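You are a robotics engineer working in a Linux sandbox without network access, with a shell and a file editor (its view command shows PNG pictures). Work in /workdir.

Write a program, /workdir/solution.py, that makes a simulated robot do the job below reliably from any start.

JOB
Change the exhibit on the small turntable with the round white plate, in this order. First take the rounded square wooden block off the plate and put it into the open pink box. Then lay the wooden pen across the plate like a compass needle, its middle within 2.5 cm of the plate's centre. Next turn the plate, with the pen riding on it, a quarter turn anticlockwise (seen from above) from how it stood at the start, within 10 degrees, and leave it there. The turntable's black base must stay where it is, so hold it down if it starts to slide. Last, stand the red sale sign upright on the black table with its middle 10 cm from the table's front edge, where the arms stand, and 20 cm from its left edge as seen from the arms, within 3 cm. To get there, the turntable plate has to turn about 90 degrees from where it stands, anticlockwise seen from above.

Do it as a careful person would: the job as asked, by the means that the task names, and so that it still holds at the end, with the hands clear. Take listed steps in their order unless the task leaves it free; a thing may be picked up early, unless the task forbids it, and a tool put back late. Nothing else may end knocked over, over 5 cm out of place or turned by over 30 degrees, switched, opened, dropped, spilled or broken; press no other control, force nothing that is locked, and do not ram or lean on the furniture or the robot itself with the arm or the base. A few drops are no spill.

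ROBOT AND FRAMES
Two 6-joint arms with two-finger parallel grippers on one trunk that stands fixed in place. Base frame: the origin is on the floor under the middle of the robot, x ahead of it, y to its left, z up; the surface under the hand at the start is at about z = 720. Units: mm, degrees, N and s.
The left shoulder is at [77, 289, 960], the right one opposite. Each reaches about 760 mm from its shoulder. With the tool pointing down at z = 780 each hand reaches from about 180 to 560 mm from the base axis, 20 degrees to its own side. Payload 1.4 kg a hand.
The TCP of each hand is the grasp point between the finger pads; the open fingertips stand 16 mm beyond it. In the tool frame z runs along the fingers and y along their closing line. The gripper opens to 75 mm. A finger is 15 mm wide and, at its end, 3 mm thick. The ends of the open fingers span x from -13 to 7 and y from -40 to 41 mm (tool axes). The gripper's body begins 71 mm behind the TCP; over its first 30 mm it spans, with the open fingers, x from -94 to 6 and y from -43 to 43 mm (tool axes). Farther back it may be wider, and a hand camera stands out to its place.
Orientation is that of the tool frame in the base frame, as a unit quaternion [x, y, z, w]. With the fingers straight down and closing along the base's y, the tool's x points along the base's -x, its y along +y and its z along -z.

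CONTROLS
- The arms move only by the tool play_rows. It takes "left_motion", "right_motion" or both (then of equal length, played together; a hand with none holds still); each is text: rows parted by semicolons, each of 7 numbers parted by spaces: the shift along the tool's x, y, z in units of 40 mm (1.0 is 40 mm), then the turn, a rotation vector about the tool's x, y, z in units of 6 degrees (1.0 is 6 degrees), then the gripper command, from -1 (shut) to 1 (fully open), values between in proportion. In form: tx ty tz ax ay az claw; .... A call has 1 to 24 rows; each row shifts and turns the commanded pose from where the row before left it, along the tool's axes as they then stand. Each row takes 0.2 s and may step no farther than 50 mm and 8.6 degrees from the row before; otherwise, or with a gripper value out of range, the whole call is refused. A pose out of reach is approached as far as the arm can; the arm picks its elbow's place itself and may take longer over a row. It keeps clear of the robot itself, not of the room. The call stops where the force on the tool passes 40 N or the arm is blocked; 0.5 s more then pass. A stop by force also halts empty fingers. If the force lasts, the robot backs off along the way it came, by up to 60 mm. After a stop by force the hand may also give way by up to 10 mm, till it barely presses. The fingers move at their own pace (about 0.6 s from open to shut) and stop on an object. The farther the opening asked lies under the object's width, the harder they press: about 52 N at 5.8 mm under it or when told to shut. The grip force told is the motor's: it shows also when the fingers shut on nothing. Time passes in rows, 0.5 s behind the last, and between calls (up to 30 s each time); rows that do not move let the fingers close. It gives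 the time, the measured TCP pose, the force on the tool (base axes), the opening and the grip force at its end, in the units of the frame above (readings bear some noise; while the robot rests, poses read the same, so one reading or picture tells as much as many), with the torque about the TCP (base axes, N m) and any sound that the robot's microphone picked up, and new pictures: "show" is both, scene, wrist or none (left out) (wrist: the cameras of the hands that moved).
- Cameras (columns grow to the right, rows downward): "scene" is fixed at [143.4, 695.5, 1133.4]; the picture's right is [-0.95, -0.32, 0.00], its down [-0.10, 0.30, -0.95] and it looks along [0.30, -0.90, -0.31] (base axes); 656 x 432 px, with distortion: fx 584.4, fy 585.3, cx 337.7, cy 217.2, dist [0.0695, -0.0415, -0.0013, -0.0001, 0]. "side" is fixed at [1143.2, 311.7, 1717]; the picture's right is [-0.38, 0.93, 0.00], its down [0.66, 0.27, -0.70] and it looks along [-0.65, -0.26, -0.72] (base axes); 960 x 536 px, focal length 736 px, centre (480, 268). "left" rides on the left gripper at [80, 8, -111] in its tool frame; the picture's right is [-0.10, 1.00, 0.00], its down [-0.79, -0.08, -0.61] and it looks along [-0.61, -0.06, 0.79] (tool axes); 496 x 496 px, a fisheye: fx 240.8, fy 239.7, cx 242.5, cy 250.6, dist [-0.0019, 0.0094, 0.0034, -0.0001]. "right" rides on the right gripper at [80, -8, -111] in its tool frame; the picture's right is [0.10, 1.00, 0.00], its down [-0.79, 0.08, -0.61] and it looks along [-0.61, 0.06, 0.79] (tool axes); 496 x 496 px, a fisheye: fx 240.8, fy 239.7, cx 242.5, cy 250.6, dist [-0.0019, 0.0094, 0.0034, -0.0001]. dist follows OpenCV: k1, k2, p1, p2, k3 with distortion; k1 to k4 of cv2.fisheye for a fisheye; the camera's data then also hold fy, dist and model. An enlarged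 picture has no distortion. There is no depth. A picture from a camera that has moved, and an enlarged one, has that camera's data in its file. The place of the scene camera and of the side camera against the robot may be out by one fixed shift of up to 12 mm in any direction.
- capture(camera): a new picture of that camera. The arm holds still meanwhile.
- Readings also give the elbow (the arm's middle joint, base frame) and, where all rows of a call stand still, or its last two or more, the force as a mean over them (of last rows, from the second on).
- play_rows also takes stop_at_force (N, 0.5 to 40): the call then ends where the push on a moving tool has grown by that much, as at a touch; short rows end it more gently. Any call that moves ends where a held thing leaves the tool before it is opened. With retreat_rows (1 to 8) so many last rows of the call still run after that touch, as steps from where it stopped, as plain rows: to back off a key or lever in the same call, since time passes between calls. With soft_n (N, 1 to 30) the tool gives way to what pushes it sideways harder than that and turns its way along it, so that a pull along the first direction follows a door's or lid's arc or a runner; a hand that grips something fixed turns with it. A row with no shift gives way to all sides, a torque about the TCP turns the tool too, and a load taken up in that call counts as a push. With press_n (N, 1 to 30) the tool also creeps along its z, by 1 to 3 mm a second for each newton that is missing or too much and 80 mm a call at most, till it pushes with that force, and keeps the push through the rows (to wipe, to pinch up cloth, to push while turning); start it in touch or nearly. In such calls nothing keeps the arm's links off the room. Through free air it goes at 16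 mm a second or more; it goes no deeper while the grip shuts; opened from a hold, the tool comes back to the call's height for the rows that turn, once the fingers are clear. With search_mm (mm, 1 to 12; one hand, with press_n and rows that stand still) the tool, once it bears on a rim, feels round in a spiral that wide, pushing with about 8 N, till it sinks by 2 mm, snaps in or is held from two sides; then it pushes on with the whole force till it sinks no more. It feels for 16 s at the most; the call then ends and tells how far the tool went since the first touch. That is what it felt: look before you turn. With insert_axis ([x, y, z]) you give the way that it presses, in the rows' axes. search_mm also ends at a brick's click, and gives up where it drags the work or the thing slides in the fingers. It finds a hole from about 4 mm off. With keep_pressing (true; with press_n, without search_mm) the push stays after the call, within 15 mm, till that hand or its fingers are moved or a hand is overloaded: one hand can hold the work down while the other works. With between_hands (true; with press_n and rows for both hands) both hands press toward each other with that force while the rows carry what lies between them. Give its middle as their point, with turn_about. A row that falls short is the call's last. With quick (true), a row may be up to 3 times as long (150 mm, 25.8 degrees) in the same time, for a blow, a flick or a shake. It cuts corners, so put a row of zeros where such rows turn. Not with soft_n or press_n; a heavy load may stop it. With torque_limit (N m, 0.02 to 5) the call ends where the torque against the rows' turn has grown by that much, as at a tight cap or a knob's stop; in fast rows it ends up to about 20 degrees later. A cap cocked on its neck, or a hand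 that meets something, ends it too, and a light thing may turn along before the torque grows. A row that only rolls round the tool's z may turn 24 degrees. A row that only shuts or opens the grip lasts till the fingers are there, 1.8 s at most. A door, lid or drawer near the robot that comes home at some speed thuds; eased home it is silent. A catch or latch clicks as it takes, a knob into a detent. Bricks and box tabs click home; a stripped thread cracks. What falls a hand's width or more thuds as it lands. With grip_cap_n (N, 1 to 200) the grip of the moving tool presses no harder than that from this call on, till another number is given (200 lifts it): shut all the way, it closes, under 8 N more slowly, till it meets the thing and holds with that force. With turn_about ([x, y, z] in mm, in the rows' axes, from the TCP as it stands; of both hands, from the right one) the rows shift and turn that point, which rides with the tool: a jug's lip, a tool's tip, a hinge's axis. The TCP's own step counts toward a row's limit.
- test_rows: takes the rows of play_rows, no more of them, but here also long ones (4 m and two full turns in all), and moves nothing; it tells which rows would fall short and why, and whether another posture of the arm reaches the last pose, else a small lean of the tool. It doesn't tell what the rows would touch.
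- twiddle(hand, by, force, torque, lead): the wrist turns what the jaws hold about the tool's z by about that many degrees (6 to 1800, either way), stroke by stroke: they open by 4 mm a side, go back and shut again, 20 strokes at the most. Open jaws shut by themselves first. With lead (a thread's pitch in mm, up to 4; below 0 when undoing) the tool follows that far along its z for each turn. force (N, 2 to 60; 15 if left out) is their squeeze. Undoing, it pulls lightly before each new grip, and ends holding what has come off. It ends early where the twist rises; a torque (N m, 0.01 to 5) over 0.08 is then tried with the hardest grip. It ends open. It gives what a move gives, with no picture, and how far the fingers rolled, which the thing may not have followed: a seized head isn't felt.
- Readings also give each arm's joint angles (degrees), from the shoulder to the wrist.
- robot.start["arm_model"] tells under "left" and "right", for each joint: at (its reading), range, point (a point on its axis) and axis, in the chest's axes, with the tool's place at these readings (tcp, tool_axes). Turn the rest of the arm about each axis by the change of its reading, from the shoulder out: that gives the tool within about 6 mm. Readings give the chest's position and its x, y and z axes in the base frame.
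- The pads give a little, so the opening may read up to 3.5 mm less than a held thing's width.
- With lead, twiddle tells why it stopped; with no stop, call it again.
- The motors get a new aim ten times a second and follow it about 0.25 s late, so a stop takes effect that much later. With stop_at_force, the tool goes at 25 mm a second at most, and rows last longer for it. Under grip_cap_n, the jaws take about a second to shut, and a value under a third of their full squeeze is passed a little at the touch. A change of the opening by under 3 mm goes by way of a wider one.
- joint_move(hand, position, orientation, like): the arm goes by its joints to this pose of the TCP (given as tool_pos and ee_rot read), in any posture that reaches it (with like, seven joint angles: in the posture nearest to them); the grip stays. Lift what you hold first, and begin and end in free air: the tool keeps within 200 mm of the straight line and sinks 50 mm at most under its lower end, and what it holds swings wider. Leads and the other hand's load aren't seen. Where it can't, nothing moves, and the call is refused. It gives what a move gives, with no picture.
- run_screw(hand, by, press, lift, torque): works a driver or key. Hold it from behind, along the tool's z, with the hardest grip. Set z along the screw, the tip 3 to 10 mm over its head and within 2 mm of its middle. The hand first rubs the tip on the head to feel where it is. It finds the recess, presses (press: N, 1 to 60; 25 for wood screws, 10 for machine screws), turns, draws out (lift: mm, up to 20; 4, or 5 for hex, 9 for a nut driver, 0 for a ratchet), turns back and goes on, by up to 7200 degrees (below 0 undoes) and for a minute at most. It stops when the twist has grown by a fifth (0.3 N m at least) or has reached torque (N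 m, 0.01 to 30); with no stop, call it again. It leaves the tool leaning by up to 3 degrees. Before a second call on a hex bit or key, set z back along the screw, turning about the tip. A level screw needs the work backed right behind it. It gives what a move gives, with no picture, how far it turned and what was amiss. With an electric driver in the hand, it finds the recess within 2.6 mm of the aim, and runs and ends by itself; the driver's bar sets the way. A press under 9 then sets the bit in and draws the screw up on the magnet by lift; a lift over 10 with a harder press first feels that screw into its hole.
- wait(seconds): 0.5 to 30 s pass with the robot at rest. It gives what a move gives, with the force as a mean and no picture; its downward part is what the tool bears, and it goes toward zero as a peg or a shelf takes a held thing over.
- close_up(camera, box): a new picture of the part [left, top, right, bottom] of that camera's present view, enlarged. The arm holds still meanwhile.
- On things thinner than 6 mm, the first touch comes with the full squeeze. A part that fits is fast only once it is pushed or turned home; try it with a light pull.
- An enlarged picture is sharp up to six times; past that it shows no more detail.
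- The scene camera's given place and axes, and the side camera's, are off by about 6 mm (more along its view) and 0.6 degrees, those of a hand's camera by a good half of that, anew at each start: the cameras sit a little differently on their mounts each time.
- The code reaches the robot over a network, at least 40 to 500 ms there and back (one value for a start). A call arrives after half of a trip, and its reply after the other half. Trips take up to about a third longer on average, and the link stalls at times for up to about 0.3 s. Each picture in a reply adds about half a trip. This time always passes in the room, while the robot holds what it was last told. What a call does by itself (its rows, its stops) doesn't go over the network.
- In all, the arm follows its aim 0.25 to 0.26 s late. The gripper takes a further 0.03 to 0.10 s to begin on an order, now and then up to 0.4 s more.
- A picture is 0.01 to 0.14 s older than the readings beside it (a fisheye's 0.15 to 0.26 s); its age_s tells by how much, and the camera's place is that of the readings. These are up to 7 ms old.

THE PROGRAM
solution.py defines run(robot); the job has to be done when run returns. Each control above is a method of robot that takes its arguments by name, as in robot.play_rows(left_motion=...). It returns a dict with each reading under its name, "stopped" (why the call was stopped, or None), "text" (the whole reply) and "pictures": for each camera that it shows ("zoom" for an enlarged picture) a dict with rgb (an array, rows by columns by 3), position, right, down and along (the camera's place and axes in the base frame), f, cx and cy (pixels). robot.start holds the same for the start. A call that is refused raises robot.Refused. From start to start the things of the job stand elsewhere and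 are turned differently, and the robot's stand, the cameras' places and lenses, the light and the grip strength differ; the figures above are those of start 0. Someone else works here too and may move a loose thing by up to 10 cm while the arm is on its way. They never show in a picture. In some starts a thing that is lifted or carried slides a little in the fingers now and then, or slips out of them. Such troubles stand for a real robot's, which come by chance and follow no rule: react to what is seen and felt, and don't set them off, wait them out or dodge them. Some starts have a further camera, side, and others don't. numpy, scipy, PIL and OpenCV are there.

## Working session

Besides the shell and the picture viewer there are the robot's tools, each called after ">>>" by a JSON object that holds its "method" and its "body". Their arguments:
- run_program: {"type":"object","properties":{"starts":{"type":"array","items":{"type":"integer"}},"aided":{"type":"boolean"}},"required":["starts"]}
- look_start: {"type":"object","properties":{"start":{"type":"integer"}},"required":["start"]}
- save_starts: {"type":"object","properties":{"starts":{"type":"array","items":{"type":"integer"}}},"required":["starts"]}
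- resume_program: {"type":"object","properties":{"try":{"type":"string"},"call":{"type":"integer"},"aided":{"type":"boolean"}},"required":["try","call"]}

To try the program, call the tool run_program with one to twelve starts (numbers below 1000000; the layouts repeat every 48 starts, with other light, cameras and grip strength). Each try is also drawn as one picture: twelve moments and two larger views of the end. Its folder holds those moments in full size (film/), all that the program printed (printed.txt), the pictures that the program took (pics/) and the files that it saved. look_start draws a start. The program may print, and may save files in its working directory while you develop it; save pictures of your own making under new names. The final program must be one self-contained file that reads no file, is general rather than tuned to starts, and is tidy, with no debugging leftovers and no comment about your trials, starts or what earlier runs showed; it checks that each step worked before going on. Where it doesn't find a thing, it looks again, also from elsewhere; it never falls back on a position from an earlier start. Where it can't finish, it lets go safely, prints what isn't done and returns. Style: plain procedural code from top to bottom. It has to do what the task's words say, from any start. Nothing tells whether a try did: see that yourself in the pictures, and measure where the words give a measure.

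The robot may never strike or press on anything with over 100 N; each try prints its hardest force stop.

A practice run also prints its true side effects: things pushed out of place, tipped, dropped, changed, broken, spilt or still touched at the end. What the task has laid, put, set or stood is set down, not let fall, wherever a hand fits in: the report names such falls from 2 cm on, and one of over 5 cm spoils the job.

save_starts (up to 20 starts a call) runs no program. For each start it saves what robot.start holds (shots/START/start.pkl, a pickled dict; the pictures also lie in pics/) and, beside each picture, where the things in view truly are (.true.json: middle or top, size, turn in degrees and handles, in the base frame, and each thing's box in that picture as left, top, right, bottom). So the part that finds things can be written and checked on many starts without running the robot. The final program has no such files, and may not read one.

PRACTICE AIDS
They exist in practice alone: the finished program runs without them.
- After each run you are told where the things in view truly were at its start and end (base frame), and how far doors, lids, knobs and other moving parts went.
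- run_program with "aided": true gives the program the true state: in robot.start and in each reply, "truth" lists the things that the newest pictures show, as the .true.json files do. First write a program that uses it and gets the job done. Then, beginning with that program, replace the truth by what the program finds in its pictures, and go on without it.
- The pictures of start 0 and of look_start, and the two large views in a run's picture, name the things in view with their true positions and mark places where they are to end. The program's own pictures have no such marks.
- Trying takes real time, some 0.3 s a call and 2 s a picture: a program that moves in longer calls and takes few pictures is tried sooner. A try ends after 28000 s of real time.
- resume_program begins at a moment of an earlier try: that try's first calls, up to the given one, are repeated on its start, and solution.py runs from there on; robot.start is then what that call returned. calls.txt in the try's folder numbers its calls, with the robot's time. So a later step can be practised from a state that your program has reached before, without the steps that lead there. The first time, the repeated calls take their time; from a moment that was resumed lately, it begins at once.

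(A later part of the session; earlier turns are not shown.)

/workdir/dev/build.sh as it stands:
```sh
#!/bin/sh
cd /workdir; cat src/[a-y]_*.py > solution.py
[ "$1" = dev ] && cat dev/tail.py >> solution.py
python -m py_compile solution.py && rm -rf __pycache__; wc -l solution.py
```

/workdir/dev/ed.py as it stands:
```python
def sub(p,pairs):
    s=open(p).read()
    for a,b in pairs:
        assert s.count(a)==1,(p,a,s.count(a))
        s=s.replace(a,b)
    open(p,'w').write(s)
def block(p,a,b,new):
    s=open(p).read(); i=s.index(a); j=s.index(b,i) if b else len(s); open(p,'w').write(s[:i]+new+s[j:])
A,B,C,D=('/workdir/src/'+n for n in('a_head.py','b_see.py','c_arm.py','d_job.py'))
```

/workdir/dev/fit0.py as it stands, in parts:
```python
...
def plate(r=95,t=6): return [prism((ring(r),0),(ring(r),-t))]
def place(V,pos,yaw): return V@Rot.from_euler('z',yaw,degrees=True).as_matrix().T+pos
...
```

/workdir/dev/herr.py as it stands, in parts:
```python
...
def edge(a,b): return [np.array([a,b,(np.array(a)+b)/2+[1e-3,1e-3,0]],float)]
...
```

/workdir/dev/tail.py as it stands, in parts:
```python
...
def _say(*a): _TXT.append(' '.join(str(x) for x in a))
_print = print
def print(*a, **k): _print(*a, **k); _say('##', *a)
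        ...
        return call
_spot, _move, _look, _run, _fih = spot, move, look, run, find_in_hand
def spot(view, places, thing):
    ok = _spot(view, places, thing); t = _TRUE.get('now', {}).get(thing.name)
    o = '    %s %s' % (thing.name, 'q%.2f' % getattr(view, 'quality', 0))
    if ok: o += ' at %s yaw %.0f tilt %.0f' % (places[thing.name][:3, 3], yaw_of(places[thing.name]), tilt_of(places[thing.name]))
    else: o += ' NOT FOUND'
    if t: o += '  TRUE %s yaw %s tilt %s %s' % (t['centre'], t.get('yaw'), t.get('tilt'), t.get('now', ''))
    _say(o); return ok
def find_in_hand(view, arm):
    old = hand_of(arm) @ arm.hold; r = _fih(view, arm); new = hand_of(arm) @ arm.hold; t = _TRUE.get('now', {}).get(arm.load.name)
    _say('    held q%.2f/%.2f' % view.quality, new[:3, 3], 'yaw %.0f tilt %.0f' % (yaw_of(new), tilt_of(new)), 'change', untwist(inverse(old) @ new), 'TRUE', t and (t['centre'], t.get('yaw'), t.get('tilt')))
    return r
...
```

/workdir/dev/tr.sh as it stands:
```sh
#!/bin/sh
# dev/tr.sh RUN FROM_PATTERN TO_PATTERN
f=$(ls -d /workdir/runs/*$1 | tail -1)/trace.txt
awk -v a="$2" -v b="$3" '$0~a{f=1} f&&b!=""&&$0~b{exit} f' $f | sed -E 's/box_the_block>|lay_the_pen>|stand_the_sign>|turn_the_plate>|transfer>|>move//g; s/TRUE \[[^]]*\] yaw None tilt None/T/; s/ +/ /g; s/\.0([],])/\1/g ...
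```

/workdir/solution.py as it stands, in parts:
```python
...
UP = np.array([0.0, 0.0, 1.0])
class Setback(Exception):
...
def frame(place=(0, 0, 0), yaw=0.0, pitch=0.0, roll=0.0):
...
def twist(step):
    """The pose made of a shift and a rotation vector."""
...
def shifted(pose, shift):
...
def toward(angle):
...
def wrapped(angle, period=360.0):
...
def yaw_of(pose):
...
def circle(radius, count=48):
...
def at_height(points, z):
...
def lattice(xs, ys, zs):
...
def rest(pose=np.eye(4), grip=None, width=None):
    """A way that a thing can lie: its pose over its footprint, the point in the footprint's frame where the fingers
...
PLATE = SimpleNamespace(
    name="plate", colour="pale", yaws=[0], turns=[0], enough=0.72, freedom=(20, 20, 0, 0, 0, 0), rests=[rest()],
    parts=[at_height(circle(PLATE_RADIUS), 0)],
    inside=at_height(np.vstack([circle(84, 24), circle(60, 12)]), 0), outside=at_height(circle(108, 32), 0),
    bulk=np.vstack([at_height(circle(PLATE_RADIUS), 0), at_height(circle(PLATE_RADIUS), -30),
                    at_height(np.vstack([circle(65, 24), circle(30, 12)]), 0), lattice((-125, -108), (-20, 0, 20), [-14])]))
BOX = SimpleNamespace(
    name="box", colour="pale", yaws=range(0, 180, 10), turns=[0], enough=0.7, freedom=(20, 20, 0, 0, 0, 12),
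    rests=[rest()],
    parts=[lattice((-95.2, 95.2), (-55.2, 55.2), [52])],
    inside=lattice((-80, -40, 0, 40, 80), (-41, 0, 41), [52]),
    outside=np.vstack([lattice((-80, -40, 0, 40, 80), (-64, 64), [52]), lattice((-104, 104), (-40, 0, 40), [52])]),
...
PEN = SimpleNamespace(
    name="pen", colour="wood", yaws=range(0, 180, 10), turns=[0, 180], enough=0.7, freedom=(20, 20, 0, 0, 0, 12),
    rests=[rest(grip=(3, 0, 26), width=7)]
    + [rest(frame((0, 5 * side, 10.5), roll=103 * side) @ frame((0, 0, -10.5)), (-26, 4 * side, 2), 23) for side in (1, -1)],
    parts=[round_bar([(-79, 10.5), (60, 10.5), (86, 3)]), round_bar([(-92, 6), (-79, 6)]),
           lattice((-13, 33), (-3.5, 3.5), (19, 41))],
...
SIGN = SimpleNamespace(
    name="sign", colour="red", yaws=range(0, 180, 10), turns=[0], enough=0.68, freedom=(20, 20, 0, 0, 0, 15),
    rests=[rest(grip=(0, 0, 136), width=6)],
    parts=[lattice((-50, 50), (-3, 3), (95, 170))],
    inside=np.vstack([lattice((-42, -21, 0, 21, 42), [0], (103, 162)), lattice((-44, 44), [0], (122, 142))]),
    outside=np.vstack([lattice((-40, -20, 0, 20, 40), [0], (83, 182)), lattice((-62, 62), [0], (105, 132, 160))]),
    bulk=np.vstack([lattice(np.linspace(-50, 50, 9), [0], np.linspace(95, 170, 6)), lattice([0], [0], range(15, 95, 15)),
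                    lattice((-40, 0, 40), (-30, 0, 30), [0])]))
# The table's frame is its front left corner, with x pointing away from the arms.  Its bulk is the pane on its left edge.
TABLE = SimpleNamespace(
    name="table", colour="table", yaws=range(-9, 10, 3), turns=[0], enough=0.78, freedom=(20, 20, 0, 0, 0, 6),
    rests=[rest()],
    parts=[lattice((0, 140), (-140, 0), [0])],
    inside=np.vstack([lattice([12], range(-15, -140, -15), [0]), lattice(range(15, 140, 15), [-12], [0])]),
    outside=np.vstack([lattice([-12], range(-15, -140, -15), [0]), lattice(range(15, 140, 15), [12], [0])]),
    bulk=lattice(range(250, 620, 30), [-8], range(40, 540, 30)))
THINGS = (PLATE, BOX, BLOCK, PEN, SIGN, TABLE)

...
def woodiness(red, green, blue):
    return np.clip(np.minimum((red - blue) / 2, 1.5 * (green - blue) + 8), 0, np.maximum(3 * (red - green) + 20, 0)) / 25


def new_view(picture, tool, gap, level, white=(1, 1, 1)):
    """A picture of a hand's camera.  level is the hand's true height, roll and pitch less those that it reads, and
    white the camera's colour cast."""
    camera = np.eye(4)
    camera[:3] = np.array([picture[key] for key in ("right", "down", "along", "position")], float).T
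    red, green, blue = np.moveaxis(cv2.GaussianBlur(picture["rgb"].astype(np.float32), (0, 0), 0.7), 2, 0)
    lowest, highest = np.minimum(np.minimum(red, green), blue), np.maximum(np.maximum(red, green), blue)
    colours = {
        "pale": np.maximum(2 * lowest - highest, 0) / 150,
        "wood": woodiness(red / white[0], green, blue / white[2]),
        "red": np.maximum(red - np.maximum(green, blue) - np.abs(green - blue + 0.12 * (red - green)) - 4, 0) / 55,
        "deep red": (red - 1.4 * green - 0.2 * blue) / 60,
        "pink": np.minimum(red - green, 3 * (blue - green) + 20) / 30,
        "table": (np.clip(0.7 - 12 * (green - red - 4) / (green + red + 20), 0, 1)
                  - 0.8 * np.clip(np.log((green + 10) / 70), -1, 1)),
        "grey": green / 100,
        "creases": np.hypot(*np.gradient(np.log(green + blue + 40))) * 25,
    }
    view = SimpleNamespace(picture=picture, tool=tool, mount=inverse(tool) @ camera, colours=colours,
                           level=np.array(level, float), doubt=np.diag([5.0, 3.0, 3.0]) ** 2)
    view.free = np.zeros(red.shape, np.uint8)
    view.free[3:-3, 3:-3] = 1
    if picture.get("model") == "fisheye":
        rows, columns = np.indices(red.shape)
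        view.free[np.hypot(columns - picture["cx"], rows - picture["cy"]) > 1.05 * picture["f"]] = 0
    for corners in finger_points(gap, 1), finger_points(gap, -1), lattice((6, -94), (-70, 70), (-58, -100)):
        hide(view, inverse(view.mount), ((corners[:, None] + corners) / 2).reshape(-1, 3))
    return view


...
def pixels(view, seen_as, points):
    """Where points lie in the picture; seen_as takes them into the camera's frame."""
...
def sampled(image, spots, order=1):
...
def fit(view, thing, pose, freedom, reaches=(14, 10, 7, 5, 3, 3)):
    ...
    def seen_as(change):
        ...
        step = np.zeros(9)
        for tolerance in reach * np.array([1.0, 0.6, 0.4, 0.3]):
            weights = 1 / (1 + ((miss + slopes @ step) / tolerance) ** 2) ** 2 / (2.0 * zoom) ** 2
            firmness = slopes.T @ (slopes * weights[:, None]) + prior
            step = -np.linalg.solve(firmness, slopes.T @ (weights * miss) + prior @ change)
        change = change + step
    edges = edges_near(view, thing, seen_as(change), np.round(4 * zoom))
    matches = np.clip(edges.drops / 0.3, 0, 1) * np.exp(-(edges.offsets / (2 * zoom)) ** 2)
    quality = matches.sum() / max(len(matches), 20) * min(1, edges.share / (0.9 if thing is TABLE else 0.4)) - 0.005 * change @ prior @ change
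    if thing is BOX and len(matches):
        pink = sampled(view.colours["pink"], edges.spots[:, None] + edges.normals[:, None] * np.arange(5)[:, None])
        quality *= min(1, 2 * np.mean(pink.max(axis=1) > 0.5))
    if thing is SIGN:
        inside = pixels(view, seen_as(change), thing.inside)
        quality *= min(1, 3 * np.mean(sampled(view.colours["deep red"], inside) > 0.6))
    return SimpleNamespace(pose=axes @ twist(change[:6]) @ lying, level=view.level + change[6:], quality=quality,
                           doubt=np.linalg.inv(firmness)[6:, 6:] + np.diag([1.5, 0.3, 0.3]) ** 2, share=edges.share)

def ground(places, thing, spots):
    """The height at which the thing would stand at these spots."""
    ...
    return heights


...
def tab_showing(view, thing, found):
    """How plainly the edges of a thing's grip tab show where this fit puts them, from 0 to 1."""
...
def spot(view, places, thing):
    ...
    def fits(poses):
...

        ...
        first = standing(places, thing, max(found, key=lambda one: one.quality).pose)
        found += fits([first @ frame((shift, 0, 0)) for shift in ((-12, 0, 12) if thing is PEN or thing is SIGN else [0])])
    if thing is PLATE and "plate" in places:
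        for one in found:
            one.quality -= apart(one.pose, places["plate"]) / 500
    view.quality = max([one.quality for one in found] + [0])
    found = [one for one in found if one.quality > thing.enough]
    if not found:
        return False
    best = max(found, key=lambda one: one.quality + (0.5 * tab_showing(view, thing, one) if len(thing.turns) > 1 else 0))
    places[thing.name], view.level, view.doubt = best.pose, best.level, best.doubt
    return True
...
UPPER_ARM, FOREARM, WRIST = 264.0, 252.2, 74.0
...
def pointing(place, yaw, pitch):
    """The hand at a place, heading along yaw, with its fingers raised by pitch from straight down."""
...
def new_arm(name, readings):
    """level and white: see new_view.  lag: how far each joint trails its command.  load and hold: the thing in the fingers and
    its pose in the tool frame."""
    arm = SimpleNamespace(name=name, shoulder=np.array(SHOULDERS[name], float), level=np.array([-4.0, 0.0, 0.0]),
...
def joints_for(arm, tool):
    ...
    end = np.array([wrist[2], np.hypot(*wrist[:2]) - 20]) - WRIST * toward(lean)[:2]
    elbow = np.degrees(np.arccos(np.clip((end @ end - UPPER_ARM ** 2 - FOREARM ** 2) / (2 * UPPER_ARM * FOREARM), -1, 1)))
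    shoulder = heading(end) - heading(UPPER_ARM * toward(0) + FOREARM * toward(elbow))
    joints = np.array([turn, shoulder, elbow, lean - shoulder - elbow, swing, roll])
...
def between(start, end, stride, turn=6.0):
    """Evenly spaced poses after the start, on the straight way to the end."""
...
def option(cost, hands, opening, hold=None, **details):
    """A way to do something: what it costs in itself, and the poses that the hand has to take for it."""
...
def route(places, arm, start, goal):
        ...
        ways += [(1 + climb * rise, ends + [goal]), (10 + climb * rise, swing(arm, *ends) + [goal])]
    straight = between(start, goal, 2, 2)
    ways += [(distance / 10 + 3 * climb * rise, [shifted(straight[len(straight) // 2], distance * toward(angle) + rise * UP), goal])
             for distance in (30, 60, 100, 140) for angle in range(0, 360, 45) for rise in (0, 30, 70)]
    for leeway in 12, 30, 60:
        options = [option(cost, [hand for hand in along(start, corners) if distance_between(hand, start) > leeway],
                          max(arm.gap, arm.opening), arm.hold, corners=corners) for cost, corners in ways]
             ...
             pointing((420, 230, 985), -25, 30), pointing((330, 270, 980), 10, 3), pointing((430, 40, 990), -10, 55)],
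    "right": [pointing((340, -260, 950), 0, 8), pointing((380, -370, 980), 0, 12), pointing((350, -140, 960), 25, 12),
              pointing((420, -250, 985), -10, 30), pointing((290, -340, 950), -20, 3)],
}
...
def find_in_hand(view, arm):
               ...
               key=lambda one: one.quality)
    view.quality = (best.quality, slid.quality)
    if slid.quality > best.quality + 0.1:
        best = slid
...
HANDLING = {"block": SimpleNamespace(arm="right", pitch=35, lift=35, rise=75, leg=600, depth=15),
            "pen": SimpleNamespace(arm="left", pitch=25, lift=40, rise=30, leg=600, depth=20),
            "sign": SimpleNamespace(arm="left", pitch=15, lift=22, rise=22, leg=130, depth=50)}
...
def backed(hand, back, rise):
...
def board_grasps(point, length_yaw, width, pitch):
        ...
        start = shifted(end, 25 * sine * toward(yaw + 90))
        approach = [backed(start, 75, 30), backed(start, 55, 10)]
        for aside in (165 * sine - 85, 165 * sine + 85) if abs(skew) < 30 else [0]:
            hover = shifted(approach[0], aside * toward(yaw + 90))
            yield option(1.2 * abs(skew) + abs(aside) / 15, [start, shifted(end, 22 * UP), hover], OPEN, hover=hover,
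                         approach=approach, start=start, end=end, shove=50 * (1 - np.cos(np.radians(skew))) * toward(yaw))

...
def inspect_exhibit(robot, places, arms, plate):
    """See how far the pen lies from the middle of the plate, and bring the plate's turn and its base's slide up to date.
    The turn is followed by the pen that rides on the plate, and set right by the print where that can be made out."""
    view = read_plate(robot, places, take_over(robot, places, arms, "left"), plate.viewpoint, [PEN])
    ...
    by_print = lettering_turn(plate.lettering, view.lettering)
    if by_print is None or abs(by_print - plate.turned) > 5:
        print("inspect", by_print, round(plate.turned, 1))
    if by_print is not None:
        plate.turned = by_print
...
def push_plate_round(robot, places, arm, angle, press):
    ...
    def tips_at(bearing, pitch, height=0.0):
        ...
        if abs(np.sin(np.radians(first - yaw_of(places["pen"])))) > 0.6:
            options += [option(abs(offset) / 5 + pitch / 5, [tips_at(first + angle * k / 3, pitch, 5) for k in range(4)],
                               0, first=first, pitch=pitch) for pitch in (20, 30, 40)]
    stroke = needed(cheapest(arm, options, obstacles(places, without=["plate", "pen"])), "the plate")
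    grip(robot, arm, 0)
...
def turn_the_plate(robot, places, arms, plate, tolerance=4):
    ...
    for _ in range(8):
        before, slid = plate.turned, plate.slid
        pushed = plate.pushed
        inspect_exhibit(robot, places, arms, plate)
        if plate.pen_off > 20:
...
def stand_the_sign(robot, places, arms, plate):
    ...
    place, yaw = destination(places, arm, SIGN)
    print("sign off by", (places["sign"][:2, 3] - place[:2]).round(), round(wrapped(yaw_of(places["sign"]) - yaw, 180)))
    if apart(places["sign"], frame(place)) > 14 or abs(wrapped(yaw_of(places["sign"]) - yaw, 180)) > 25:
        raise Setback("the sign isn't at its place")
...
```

```bash
cd /workdir && python dev/score.py 016; python dev/moves.py '01[56]' | tail -30
```

```text
016_start0 | b2 p1 s1 | no box@22 q0.00
016_start26 | b1 p1 | table@5 q0.84 off236 | no box@36 q0.00 | no block@47 q0.62
016_start31 | b1 p0 s0 | no box@22 q0.00
016_start39 | b2 p0 s1 | no box@20 q0.00
016_start40 | b2 p1 s1 | no box@22 q0.03
016_start41 | b1 p0 s2 | no box@20 q0.02
016_start42 | b1 p1 s1 | no box@22 q0.06
016_start43 | b2 p1 s2 | no box@34 q0.40
016_start44 | b2 p1 s2 | no box@21 q0.03 | plate@33 q0.92 off35
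016_start45 | b1 p7 s1 | no box@35 q0.00
016_start46 | b3 p0 | no table@5 q0.58 | no table@7 q0.33 | no table@8 q0.31 | no table@10 q0.60 | no table@12 q0.44 | no table@14 q0.70 | no table@16 q0.59 | no table@18 q0.35 | no table@20 q0.38 | no table@22 q0.62 | no table@24 q0.51 | no table@26 q0.56 | table@28 q0.84 off252 | no box@44 q0.04
016_start47 | b4 p0 s1 | no box@23 q0.00
015_start20
015_start25
015_start27
015_start28
015_start29 | block@19 [33 38  0]
015_start30
015_start32
015_start34
015_start35
015_start36
015_start37 | box@32 [ 6 -2  0]
015_start38 | block@18 [12 28  0] | box@32 [11 -7  0]
016_start0 | STOP@23
016_start26 | block@18 [-33  36   0]
016_start31
016_start39
016_start40 | box@29 [ 5 -1  0]
016_start41
016_start42 | pen@36 [ 24 -35 -13] | pen@70 [-15   6   0]
016_start43 | block@17 [ 29 -10   0]
016_start44
016_start45 | block@17 [-2 30  0]
016_start46 | STOP@112 | STOP@117 | STOP@123 | STOP@129
016_start47
```

```bash
cd /workdir && dev/tr.sh 016_start0 'box_the_block' 'lay_the_pen' | cut -c1-260; cat runs/016_start0/printed.txt; echo; dev/tr.sh 016_start45 'lay_the_pen' 'turn_the' | cut -c1-260
```

```text
11-11 l find>take_over>park>travel 1 [320 310 980] y0 p15 err [-2.2 0.8 0.1] 0.8 gap 75.1 F [ 0 0 -2]12 L; plate q0.87 at [431.2 -58.2 762. ] T 0.0; block q0.87 at [436.1 -61.9 762. ] yaw 94 tilt 0 TRUE [430, -60, 782] yaw -90.0 tilt 0 ; level [ 1.1 -1.9 2.2]
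13-15 r pick_up>advance 15 [437 -73 876] y94 p20 err [0.5 0.2 0.3] 0.3 gap 75.1 F [0 0 1]
16 L; plate q0.97 at [427.7 -48.8 762. ] T 0.0; block q0.87 at [427.1 -55.3 762. ] yaw 88 tilt 0 TRUE [430, -60, 782] yaw -90.0 tilt 0 ; level [-1. -2.8 1. ]
17-17 r pick_up 1 [427 -58 828] y88 p20 err [-1.1 -0.5 -1.3] 0.1 gap 37.8 F [-2 -2 2]
18-18 r pick_up 1 [427 -58 803] y88 p20 err [-0.4 -0.1 1.1] 0.1 gap 37.8 F [4 2 0]
20-21 r pick_up 1 [427 -58 838] y88 p20 err [-0.2 -0.3 2.1] 0.3 gap 6.2 F [4 2 0]
22 L; held q0.91/0.94 [426.1 -53.3 799.1] yaw 88 tilt 0 change [ 2.2 1.1 0. 0. -0. 0.2] TRUE ([429, -60, 818], -91, 0); plate q0.94 at [426.8 -48.5 762. ] T -0.4; box q0.00 NOT FOUND TRUE [357, -353, 746] yaw 156.0 tilt 0 ; level [-3.3 -3. 1. ]
23-23 r carry>advance 16 [ 346 -352 840] y-5 p20 err [23.4 97. -2.2] 30.7 gap 0.0 F [-2 0 0]
## setback: the right arm was stopped: stopped in row 13 (right hand): the held thing left the tool; the commanded pose is now the measured one
25-25 r clear_hands>let_go 1 [ 366 -256 918] y26 p20 err [ 2.3 -0. -0.6] 0.2 gap 74.8 F [-1 0 -2]
26-26 r clear_hands>park>travel 1 [ 320 -310 980] y0 p15 err [-0.8 -0.3 -1. ] 0.2 gap 74.8 F [ 1 2 -2]
27 L; plate q0.86 at [432. -59.2 762. ] T -0.4; block q0.96 at [ 297.1 -173.3 720. ] yaw 31 tilt 0 TRUE [295, -173, 739] yaw -146.0 tilt 0 ; level [ 0.4 -1.8 2.3]
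28-29 r pick_up>advance 11 [ 300 -172 835] y31 p0 err [-1. -1.2 -0.8] 0.4 gap 74.8 F [1 2 1]
30 L; plate q0.50 NOT FOUND T -0.4; block q0.97 at [ 290.8 -167.6 720. ] yaw 32 tilt 0 TRUE [295, -173, 739] yaw -146.0 tilt 0 ; level [ 1.9 -2. 1.3]
31-31 r pick_up 1 [ 293 -166 785] y32 p0 err [-0.3 -0.1 0.6] 0.2 gap 50.8 F [1 0 1]
32-32 r pick_up 1 [ 293 -166 760] y32 p0 err [-0.8 -1. 0.4] 0.4 gap 50.8 F [0 0 2]
34-34 r pick_up 1 [ 293 -168 795] y33 p0 err [ 0.8 0.6 -0.8] 0.4 gap 6.2 F [ 0 -1 -3]
35 L; held q0.93/0.95 [ 291.8 -166.5 754.2] yaw 33 tilt 0 change [ 0.8 0.3 0. 0. 0. -0. ] TRUE ([297, -173, 773], -146, 0); plate q0.00 NOT FOUND T -0.4; box q0.99 at [ 347.1 -349.6 720. ] yaw 155 tilt 0 TRUE [357, -353, 746] yaw 156.0 tilt 0 ; level [ 1.6 -2.
36-37 r carry>advance 12 [ 348 -351 839] y-5 p0 err [0.4 0.4 0.2] 0.2 gap 6.2 F [-5 0 0]
38 L; held q0.92/0.96 [ 347.8 -348.5 799.2] yaw -5 tilt 0 change [ 0.2 0.7 -0. 0. 0. 0.1] TRUE ([349, -350, 819], 176, 1); plate q0.97 at [432. -56.8 762. ] T -0.4; box q0.97 at [ 353.8 -352.3 720. ] yaw 155 tilt 0 TRUE [357, -353, 746] yaw 156.0 tilt 0 ; leve
39-40 r set_down 1 [ 354 -355 778] y-5 p0 err [-0.1 -0. -0. ] 0.3 gap 6.2 F [-1 0 -2]
41-41 r set_down>lower 1 [ 354 -355 773] y-5 p0 err [ 1.5 -0.7 1. ] 0.4 gap 6.2 F [-3 1 1]
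42-42 r set_down>lower 1 [ 354 -355 769] y-5 p0 err [ 0.4 1.2 -0.2] 0.3 gap 6.2 F [0 0 1]
43-43 r set_down>lower 1 [ 354 -355 764] y-5 p0 err [-0.6 0.7 -0.4] 0.5 gap 6.2 F [-1 2 1]
45-45 r set_down 1 [ 353 -354 842] y-5 p0 err [ 1.5 -0.5 0.3] 0.2 gap 36.2 F [ 3 -1 -3]
46 L; plate q0.97 at [433. -57.6 762. ] T -0.4; box q0.97 at [ 353.6 -353.1 720. ] yaw 154 tilt 0 TRUE [357, -353, 746] yaw 156.0 tilt 0 ; block q0.92 at [ 351.1 -351.6 724. ] yaw -6 tilt 0 TRUE [354, -351, 743] yaw 177.0 tilt 0 ; level [ 1.7 -1.2 2.6]

setback: the right arm was stopped: stopped in row 13 (right hand): the held thing left the tool; the commanded pose is now the measured one
sign off by [13. -4.] 1
done
calls 133 pictures 34 cpu 17

46-46 r find>take_over>park>travel 1 [ 320 -310 980] y0 p15 err [-1.5 -0.9 -0.1] 0.2 gap 36.1 F [-3 0 -3]47 L; plate q0.88 at [431.4 -39.7 762. ] T 0.1; pen q0.97 at [372.8 126.7 720. ] yaw 1 tilt 0 TRUE [371, 123, 741] yaw 0.0 tilt 0 ; level [-3.5 2.7 0.3]
48-49 l pick_up>advance 13 [361 126 834] y1 p25 err [-3.5 2.2 -1.9] 0.5 gap 75.0 F [-1 0 1]
50 L; plate q0.97 at [426.9 -46.6 762. ] T 0.1; pen q0.95 at [368.5 122.5 720. ] yaw 1 tilt 0 TRUE [371, 123, 741] yaw 0.0 tilt 0 ; level [-4.6 2.5 -0.7]
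51-51 l pick_up 1 [367 123 787] y1 p25 err [1.1 0.9 0.8] 0.3 gap 51.0 F [-2 0 2]
52-52 l pick_up 1 [367 123 762] y1 p25 err [ 0.8 -0.2 0.7] 0.4 gap 51.0 F [1 0 2]
54-54 l pick_up 1 [368 122 801] y1 p25 err [ 0.5 -1.4 -1. ] 0.3 gap 5.9 F [ 0 0 -3]
55 L; held q0.93/0.93 [366.7 121.9 759. ] yaw 1 tilt 0 change [-2.2 0.7 -0. 0. -0. -0.2] TRUE ([371, 124, 779], 0, 0); plate q0.99 at [425.9 -49.9 762. ] T 0.1; level [-3.1 2.8 -0.4]
56-57 l carry>advance 17 [426 -52 833] y-43 p25 err [ 1.1 -0.3 0.2] 0.3 gap 5.9 F [-5 5 0]
58 L; held q0.78/0.90 [427.6 -51.9 786.8] yaw -44 tilt 2 change [ 1.7 -0.6 -5.4 -0. 1.9 -0.2] TRUE ([431, -51, 809], -44, 1); plate q0.99 at [424.9 -48.6 762. ] T 0.1; level [-5.6 2.5 -1.5]
59-60 l set_down 1 [423 -48 822] y-43 p27 err [ 2. -0.6 3.9] 0.7 gap 5.9 F [ 0 0 -1]
61-61 l set_down>lower 1 [423 -48 821] y-43 p27 err [ 1.7 -3.3 4.2] 0.9 gap 5.9 F [-1 0 2]
62-62 l set_down>lower 1 [423 -48 820] y-43 p27 err [-1.8 2.1 -1.8] 0.3 gap 5.9 F [ 0 -1 1]
63-63 l set_down>lower 1 [423 -48 814] y-43 p27 err [-0.2 0.4 -1.2] 0.4 gap 5.9 F [-4 4 0]
64-64 l set_down>lower 1 [423 -48 807] y-43 p27 err [ 1.4 -1.6 4. ] 0.7 gap 5.9 F [-5 4 2]
66-66 l set_down 1 [420 -47 890] y-44 p28 err [ 0.1 -1.1 -1.2] 0.3 gap 35.8 F [ 4 -3 -2]
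67-67 l inspect_exhibit>read_plate>travel 1 [422 -47 894] y-44 p25 err [0. 0.3 2. ] 0.4 gap 35.8 F [-8 8 -2]
68 L; plate q0.96 at [426.1 -45.7 762. ] T 0.1; pen q0.91 at [425.3 -47.7 762. ] yaw -44 tilt 0 TRUE [427, -50, 783] yaw -45.0 tilt 0 ; level [-2.8 2. -1.9]
```

```bash
cd /workdir && python - <<'E'
exec(open('dev/ed.py').read())
block(B,'''    quality = matches.sum() / max(len(matches), 20)''','''def ground(''','''    shown = min(1, edges.share / (0.9 if thing is TABLE else 0.4))
    quality = matches.sum() / max(len(matches), 20) * shown - 0.005 * change @ prior @ change
    return SimpleNamespace(pose=axes @ twist(change[:6]) @ lying, level=view.level + change[6:],
                           quality=quality * colour_proof(view, thing, seen_as(change), edges),
                           doubt=np.linalg.inv(firmness)[6:, 6:] + np.diag([1.5, 0.3, 0.3]) ** 2)


def colour_proof(view, thing, seen_as, edges):
    """How far the colours that tell a thing from others of its shape show where a fit puts them, from 0 to 1."""
    def share(colour, points):
        return np.mean(sampled(view.colours[colour], pixels(view, seen_as, points)) > 0.5)

    if thing is BOX and len(edges.spots):
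        pink = sampled(view.colours["pink"], edges.spots[:, None] + edges.normals[:, None] * np.arange(5)[:, None])
        return min(1, 2 * np.mean(pink.max(axis=1) > 0.5))
    if thing is SIGN:
        return min(1, 3 * share("deep red", thing.inside))
    if thing is TABLE:
        return np.prod([min(1, 1.6 * share("floor", points)) for points in BEYOND_THE_TABLE])
    return 1.0


''')
sub(B,[('''(red - 1.4 * green - 0.2 * blue) / 60''','''(red - 1.4 * green - 0.2 * blue) / 72'''),
('''    view.quality = max([one.quality for one in found] + [0])
''',''),
('''    return np.clip(np.minimum((red - blue) / 2, 1.5 * (green - blue) + 8), 0, np.maximum(3 * (red - green) + 20, 0)) / 25
''','''    warmth = np.minimum((red - blue) / 2, 1.5 * (green - blue) + 8)
    return np.clip(warmth, 0, np.maximum(3 * (red - green) + 20, 0)) / 25
'''),
('''        found += fits([first @ frame((shift, 0, 0)) for shift in ((-12, 0, 12) if thing is PEN or thing is SIGN else [0])])
''','''        shifts = (-12, 0, 12) if thing is PEN or thing is SIGN else [0]
        found += fits([first @ frame((shift, 0, 0)) for shift in shifts])
'''),
('''    best = max(found, key=lambda one: one.quality + (0.5 * tab_showing(view, thing, one) if len(thing.turns) > 1 else 0))
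''','''    if len(thing.turns) > 1:
        for one in found:
            one.quality += 0.5 * tab_showing(view, thing, one)
    best = max(found, key=lambda one: one.quality)
'''),
])
sub(A,[('''                    at_height(np.vstack([circle(65, 24), circle(30, 12)]), 0), lattice((-125, -108), (-20, 0, 20), [-14])]))
''','''                    at_height(np.vstack([circle(65, 24), circle(30, 12)]), 0),
                    lattice((-125, -108), (-20, 0, 20), [-14])]))
'''),
('''    + [rest(frame((0, 5 * side, 10.5), roll=103 * side) @ frame((0, 0, -10.5)), (-26, 4 * side, 2), 23) for side in (1, -1)],
''','''    + [rest(frame((0, 5 * side, 10.5), roll=103 * side) @ frame((0, 0, -10.5)), grip=(-26, 4 * side, 2), width=23)
       for side in (1, -1)],
'''),
('''    bulk=np.vstack([lattice(np.linspace(-50, 50, 9), [0], np.linspace(95, 170, 6)), lattice([0], [0], range(15, 95, 15)),
                    lattice((-40, 0, 40), (-30, 0, 30), [0])]))
# The table's frame is its front left corner, with x pointing away from the arms.  Its bulk is the pane on its left edge.
''','''    bulk=np.vstack([lattice(np.linspace(-50, 50, 9), [0], np.linspace(95, 170, 6)),
                    lattice([0], [0], range(15, 95, 15)), lattice((-40, 0, 40), (-30, 0, 30), [0])]))
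# The table's frame is its front left corner, with x pointing away from the arms.  Its outline is that of the corner
# alone, and its bulk is the pane on its left edge.
'''),
('''THINGS = (PLATE''','''BEYOND_THE_TABLE = lattice(range(0, 141, 20), (15, 35, 55), [0]), lattice((-12, -24, -36), range(-10, -71, -12), [0])
THINGS = (PLATE'''),
])
sub(C,[('''    """level and white: see new_view.  lag: how far each joint trails its command.  load and hold: the thing in the fingers and
    its pose in the tool frame."""''','''    """level and white: see new_view.  lag: how far each joint trails its command.  load and hold: the thing in the
    fingers and its pose in the tool frame."""'''),
('''    elbow = np.degrees(np.arccos(np.clip((end @ end - UPPER_ARM ** 2 - FOREARM ** 2) / (2 * UPPER_ARM * FOREARM), -1, 1)))
''','''    cosine = (end @ end - UPPER_ARM ** 2 - FOREARM ** 2) / (2 * UPPER_ARM * FOREARM)
    elbow = np.degrees(np.arccos(np.clip(cosine, -1, 1)))
'''),
('''    straight = between(start, goal, 2, 2)
    ways += [(distance / 10 + 3 * climb * rise, [shifted(straight[len(straight) // 2], distance * toward(angle) + rise * UP), goal])
             for distance in (30, 60, 100, 140) for angle in range(0, 360, 45) for rise in (0, 30, 70)]
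''','''    straight = between(start, goal, 2, 2)
    for distance, angle, rise in product((30, 60, 100, 140), range(0, 360, 45), (0, 30, 70)):
        detour = shifted(straight[len(straight) // 2], distance * toward(angle) + rise * UP)
        ways.append((distance / 10 + 3 * climb * rise, [detour, goal]))
'''),
])
sub(D,[('''    view.quality = (best.quality, slid.quality)
''',''),
('''    if by_print is None or abs(by_print - plate.turned) > 5:
        print("inspect", by_print, round(plate.turned, 1))
''',''),
('''    print("sign off by", (places["sign"][:2, 3] - place[:2]).round(), round(wrapped(yaw_of(places["sign"]) - yaw, 180)))
''',''),
('''leg=600, depth=20)''','''leg=600, depth=30)'''),
('''    "right": [pointing((340, -260, 950), 0, 8), pointing((380, -370, 980), 0, 12), pointing((350, -140, 960), 25, 12),
''','''    "right": [pointing((340, -260, 950), 0, 8), pointing((380, -370, 980), 0, 12), pointing((350, -140, 960), 25, 12),
'''),
('''        approach = [backed(start, 75, 30), backed(start, 55, 10)]
''','''        approach = [backed(start, 75, 30), backed(start, 55, 10)]
        shove = 50 * (1 - np.cos(np.radians(skew))) * toward(yaw)
'''),
('''approach=approach, start=start, end=end, shove=50 * (1 - np.cos(np.radians(skew))) * toward(yaw))''','''approach=approach, start=start, end=end, shove=shove)'''),
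('''    """See how far the pen lies from the middle of the plate, and bring the plate's turn and its base's slide up to date.
    The turn is followed by the pen that rides on the plate, and set right by the print where that can be made out."""''',
'''    """See how far the pen lies from the plate's middle, and bring the plate's turn and its base's slide up to date.
    The turn is followed by the pen that rides on the plate, and set right by the print where that can be made out."""'''),
('''        before, slid = plate.turned, plate.slid
        pushed = plate.pushed
''','''        before, slid, pushed = plate.turned, plate.slid, plate.pushed
'''),
])
sub('/workdir/dev/tail.py',[
('''_spot, _move, _look, _run, _fih = spot, move, look, run, find_in_hand
''','''_spot, _move, _look, _run, _fih, _fit, _lt, _tab = spot, move, look, run, find_in_hand, fit, lettering_turn, tab_showing
_FITS = []
def fit(*a, **k):
    f = _fit(*a, **k); _FITS.append(f.quality); return f
def lettering_turn(a, b):
    t = _lt(a, b); _say('    print', t)
    if t is None: _print('no print match')
    return t
'''),
('''    ok = _spot(view, places, thing); t''','''    _FITS.clear(); ok = _spot(view, places, thing); view.quality = max(_FITS + [0]); t'''),
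('''r = _fih(view, arm); new''','''_FITS.clear(); r = _fih(view, arm); view.quality = (_FITS[0], max(_FITS[1:])); new'''),
])
E
dev/build.sh; awk 'length>120{print FILENAME": "FNR": "length}' solution.py; python -m pyflakes solution.py 2>/dev/null || true
```

```text
1147 solution.py
solution.py: 1034: 121
```

```bash
cd /workdir && sed -n 1030,1036p solution.py && python - <<'E'
exec(open('dev/ed.py').read())
sub(D,[('''            options += [option(abs(offset) / 5 + pitch / 5, [tips_at(first + angle * k / 3, pitch, 5) for k in range(4)],
                               0, first=first, pitch=pitch) for pitch in (20, 30, 40)]
''','''            for pitch in 20, 30, 40:
                hands = [tips_at(first + angle * k / 3, pitch, 5) for k in range(4)]
                options.append(option(abs(offset) / 5 + pitch / 5, hands, 0, first=first, pitch=pitch))
''')])
E
dev/build.sh dev; python dev/t_tab.py | head -1
```

```text
    options = []
    for offset in range(-170, 181, 10):
        first = inward + offset - angle
        if abs(np.sin(np.radians(first - yaw_of(places["pen"])))) > 0.6:
            options += [option(abs(offset) / 5 + pitch / 5, [tips_at(first + angle * k / 3, pitch, 5) for k in range(4)],
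                               0, first=first, pitch=pitch) for pitch in (20, 30, 40)]
    stroke = needed(cheapest(arm, options, obstacles(places, without=["plate", "pen"])), "the plate")
1203 solution.pymultiprocessing.pool.RemoteTraceback: 
"""
Traceback (most recent call last):
  File "/workdir/dev/t_tab.py", line 24, in one
    return d,n,w,e.hand,(v.quality,*((P['table'][:2,3]-corner) if ok else (np.nan,np.nan)),fl,yaw_of(P['table']) if ok else 0)
                         ^^^^^^^^^
AttributeError: 'types.SimpleNamespace' object has no attribute 'quality'
"""

The above exception was the direct cause of the following exception:

Traceback (most recent call last):
  File "/workdir/dev/t_tab.py", line 27, in <module>
    R=Pool(2).map(one,items())
AttributeError: 'types.SimpleNamespace' object has no attribute 'quality'
```

```bash
cd /workdir && cat >> dev/src.py <<'E'
_fit0,_spot0,_Q=fit,spot,[]
def fit(*a,**k):
    f=_fit0(*a,**k); _Q.append(f.quality); return f
def spot(v,p,t):
    _Q.clear(); ok=_spot0(v,p,t); v.quality=max(_Q+[0]); return ok
E
python dev/t_tab.py | head -1
```

```text
150 found 131 q>.8 126 q>.9 113 meanq 0.853 err rms 10.4 mean [-1.68 -1.58] max false 0.72 min floor [0.74 0.78 0.78 0.81 0.81 0.85 0.85 0.89] yaw 2.199709226080198
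```

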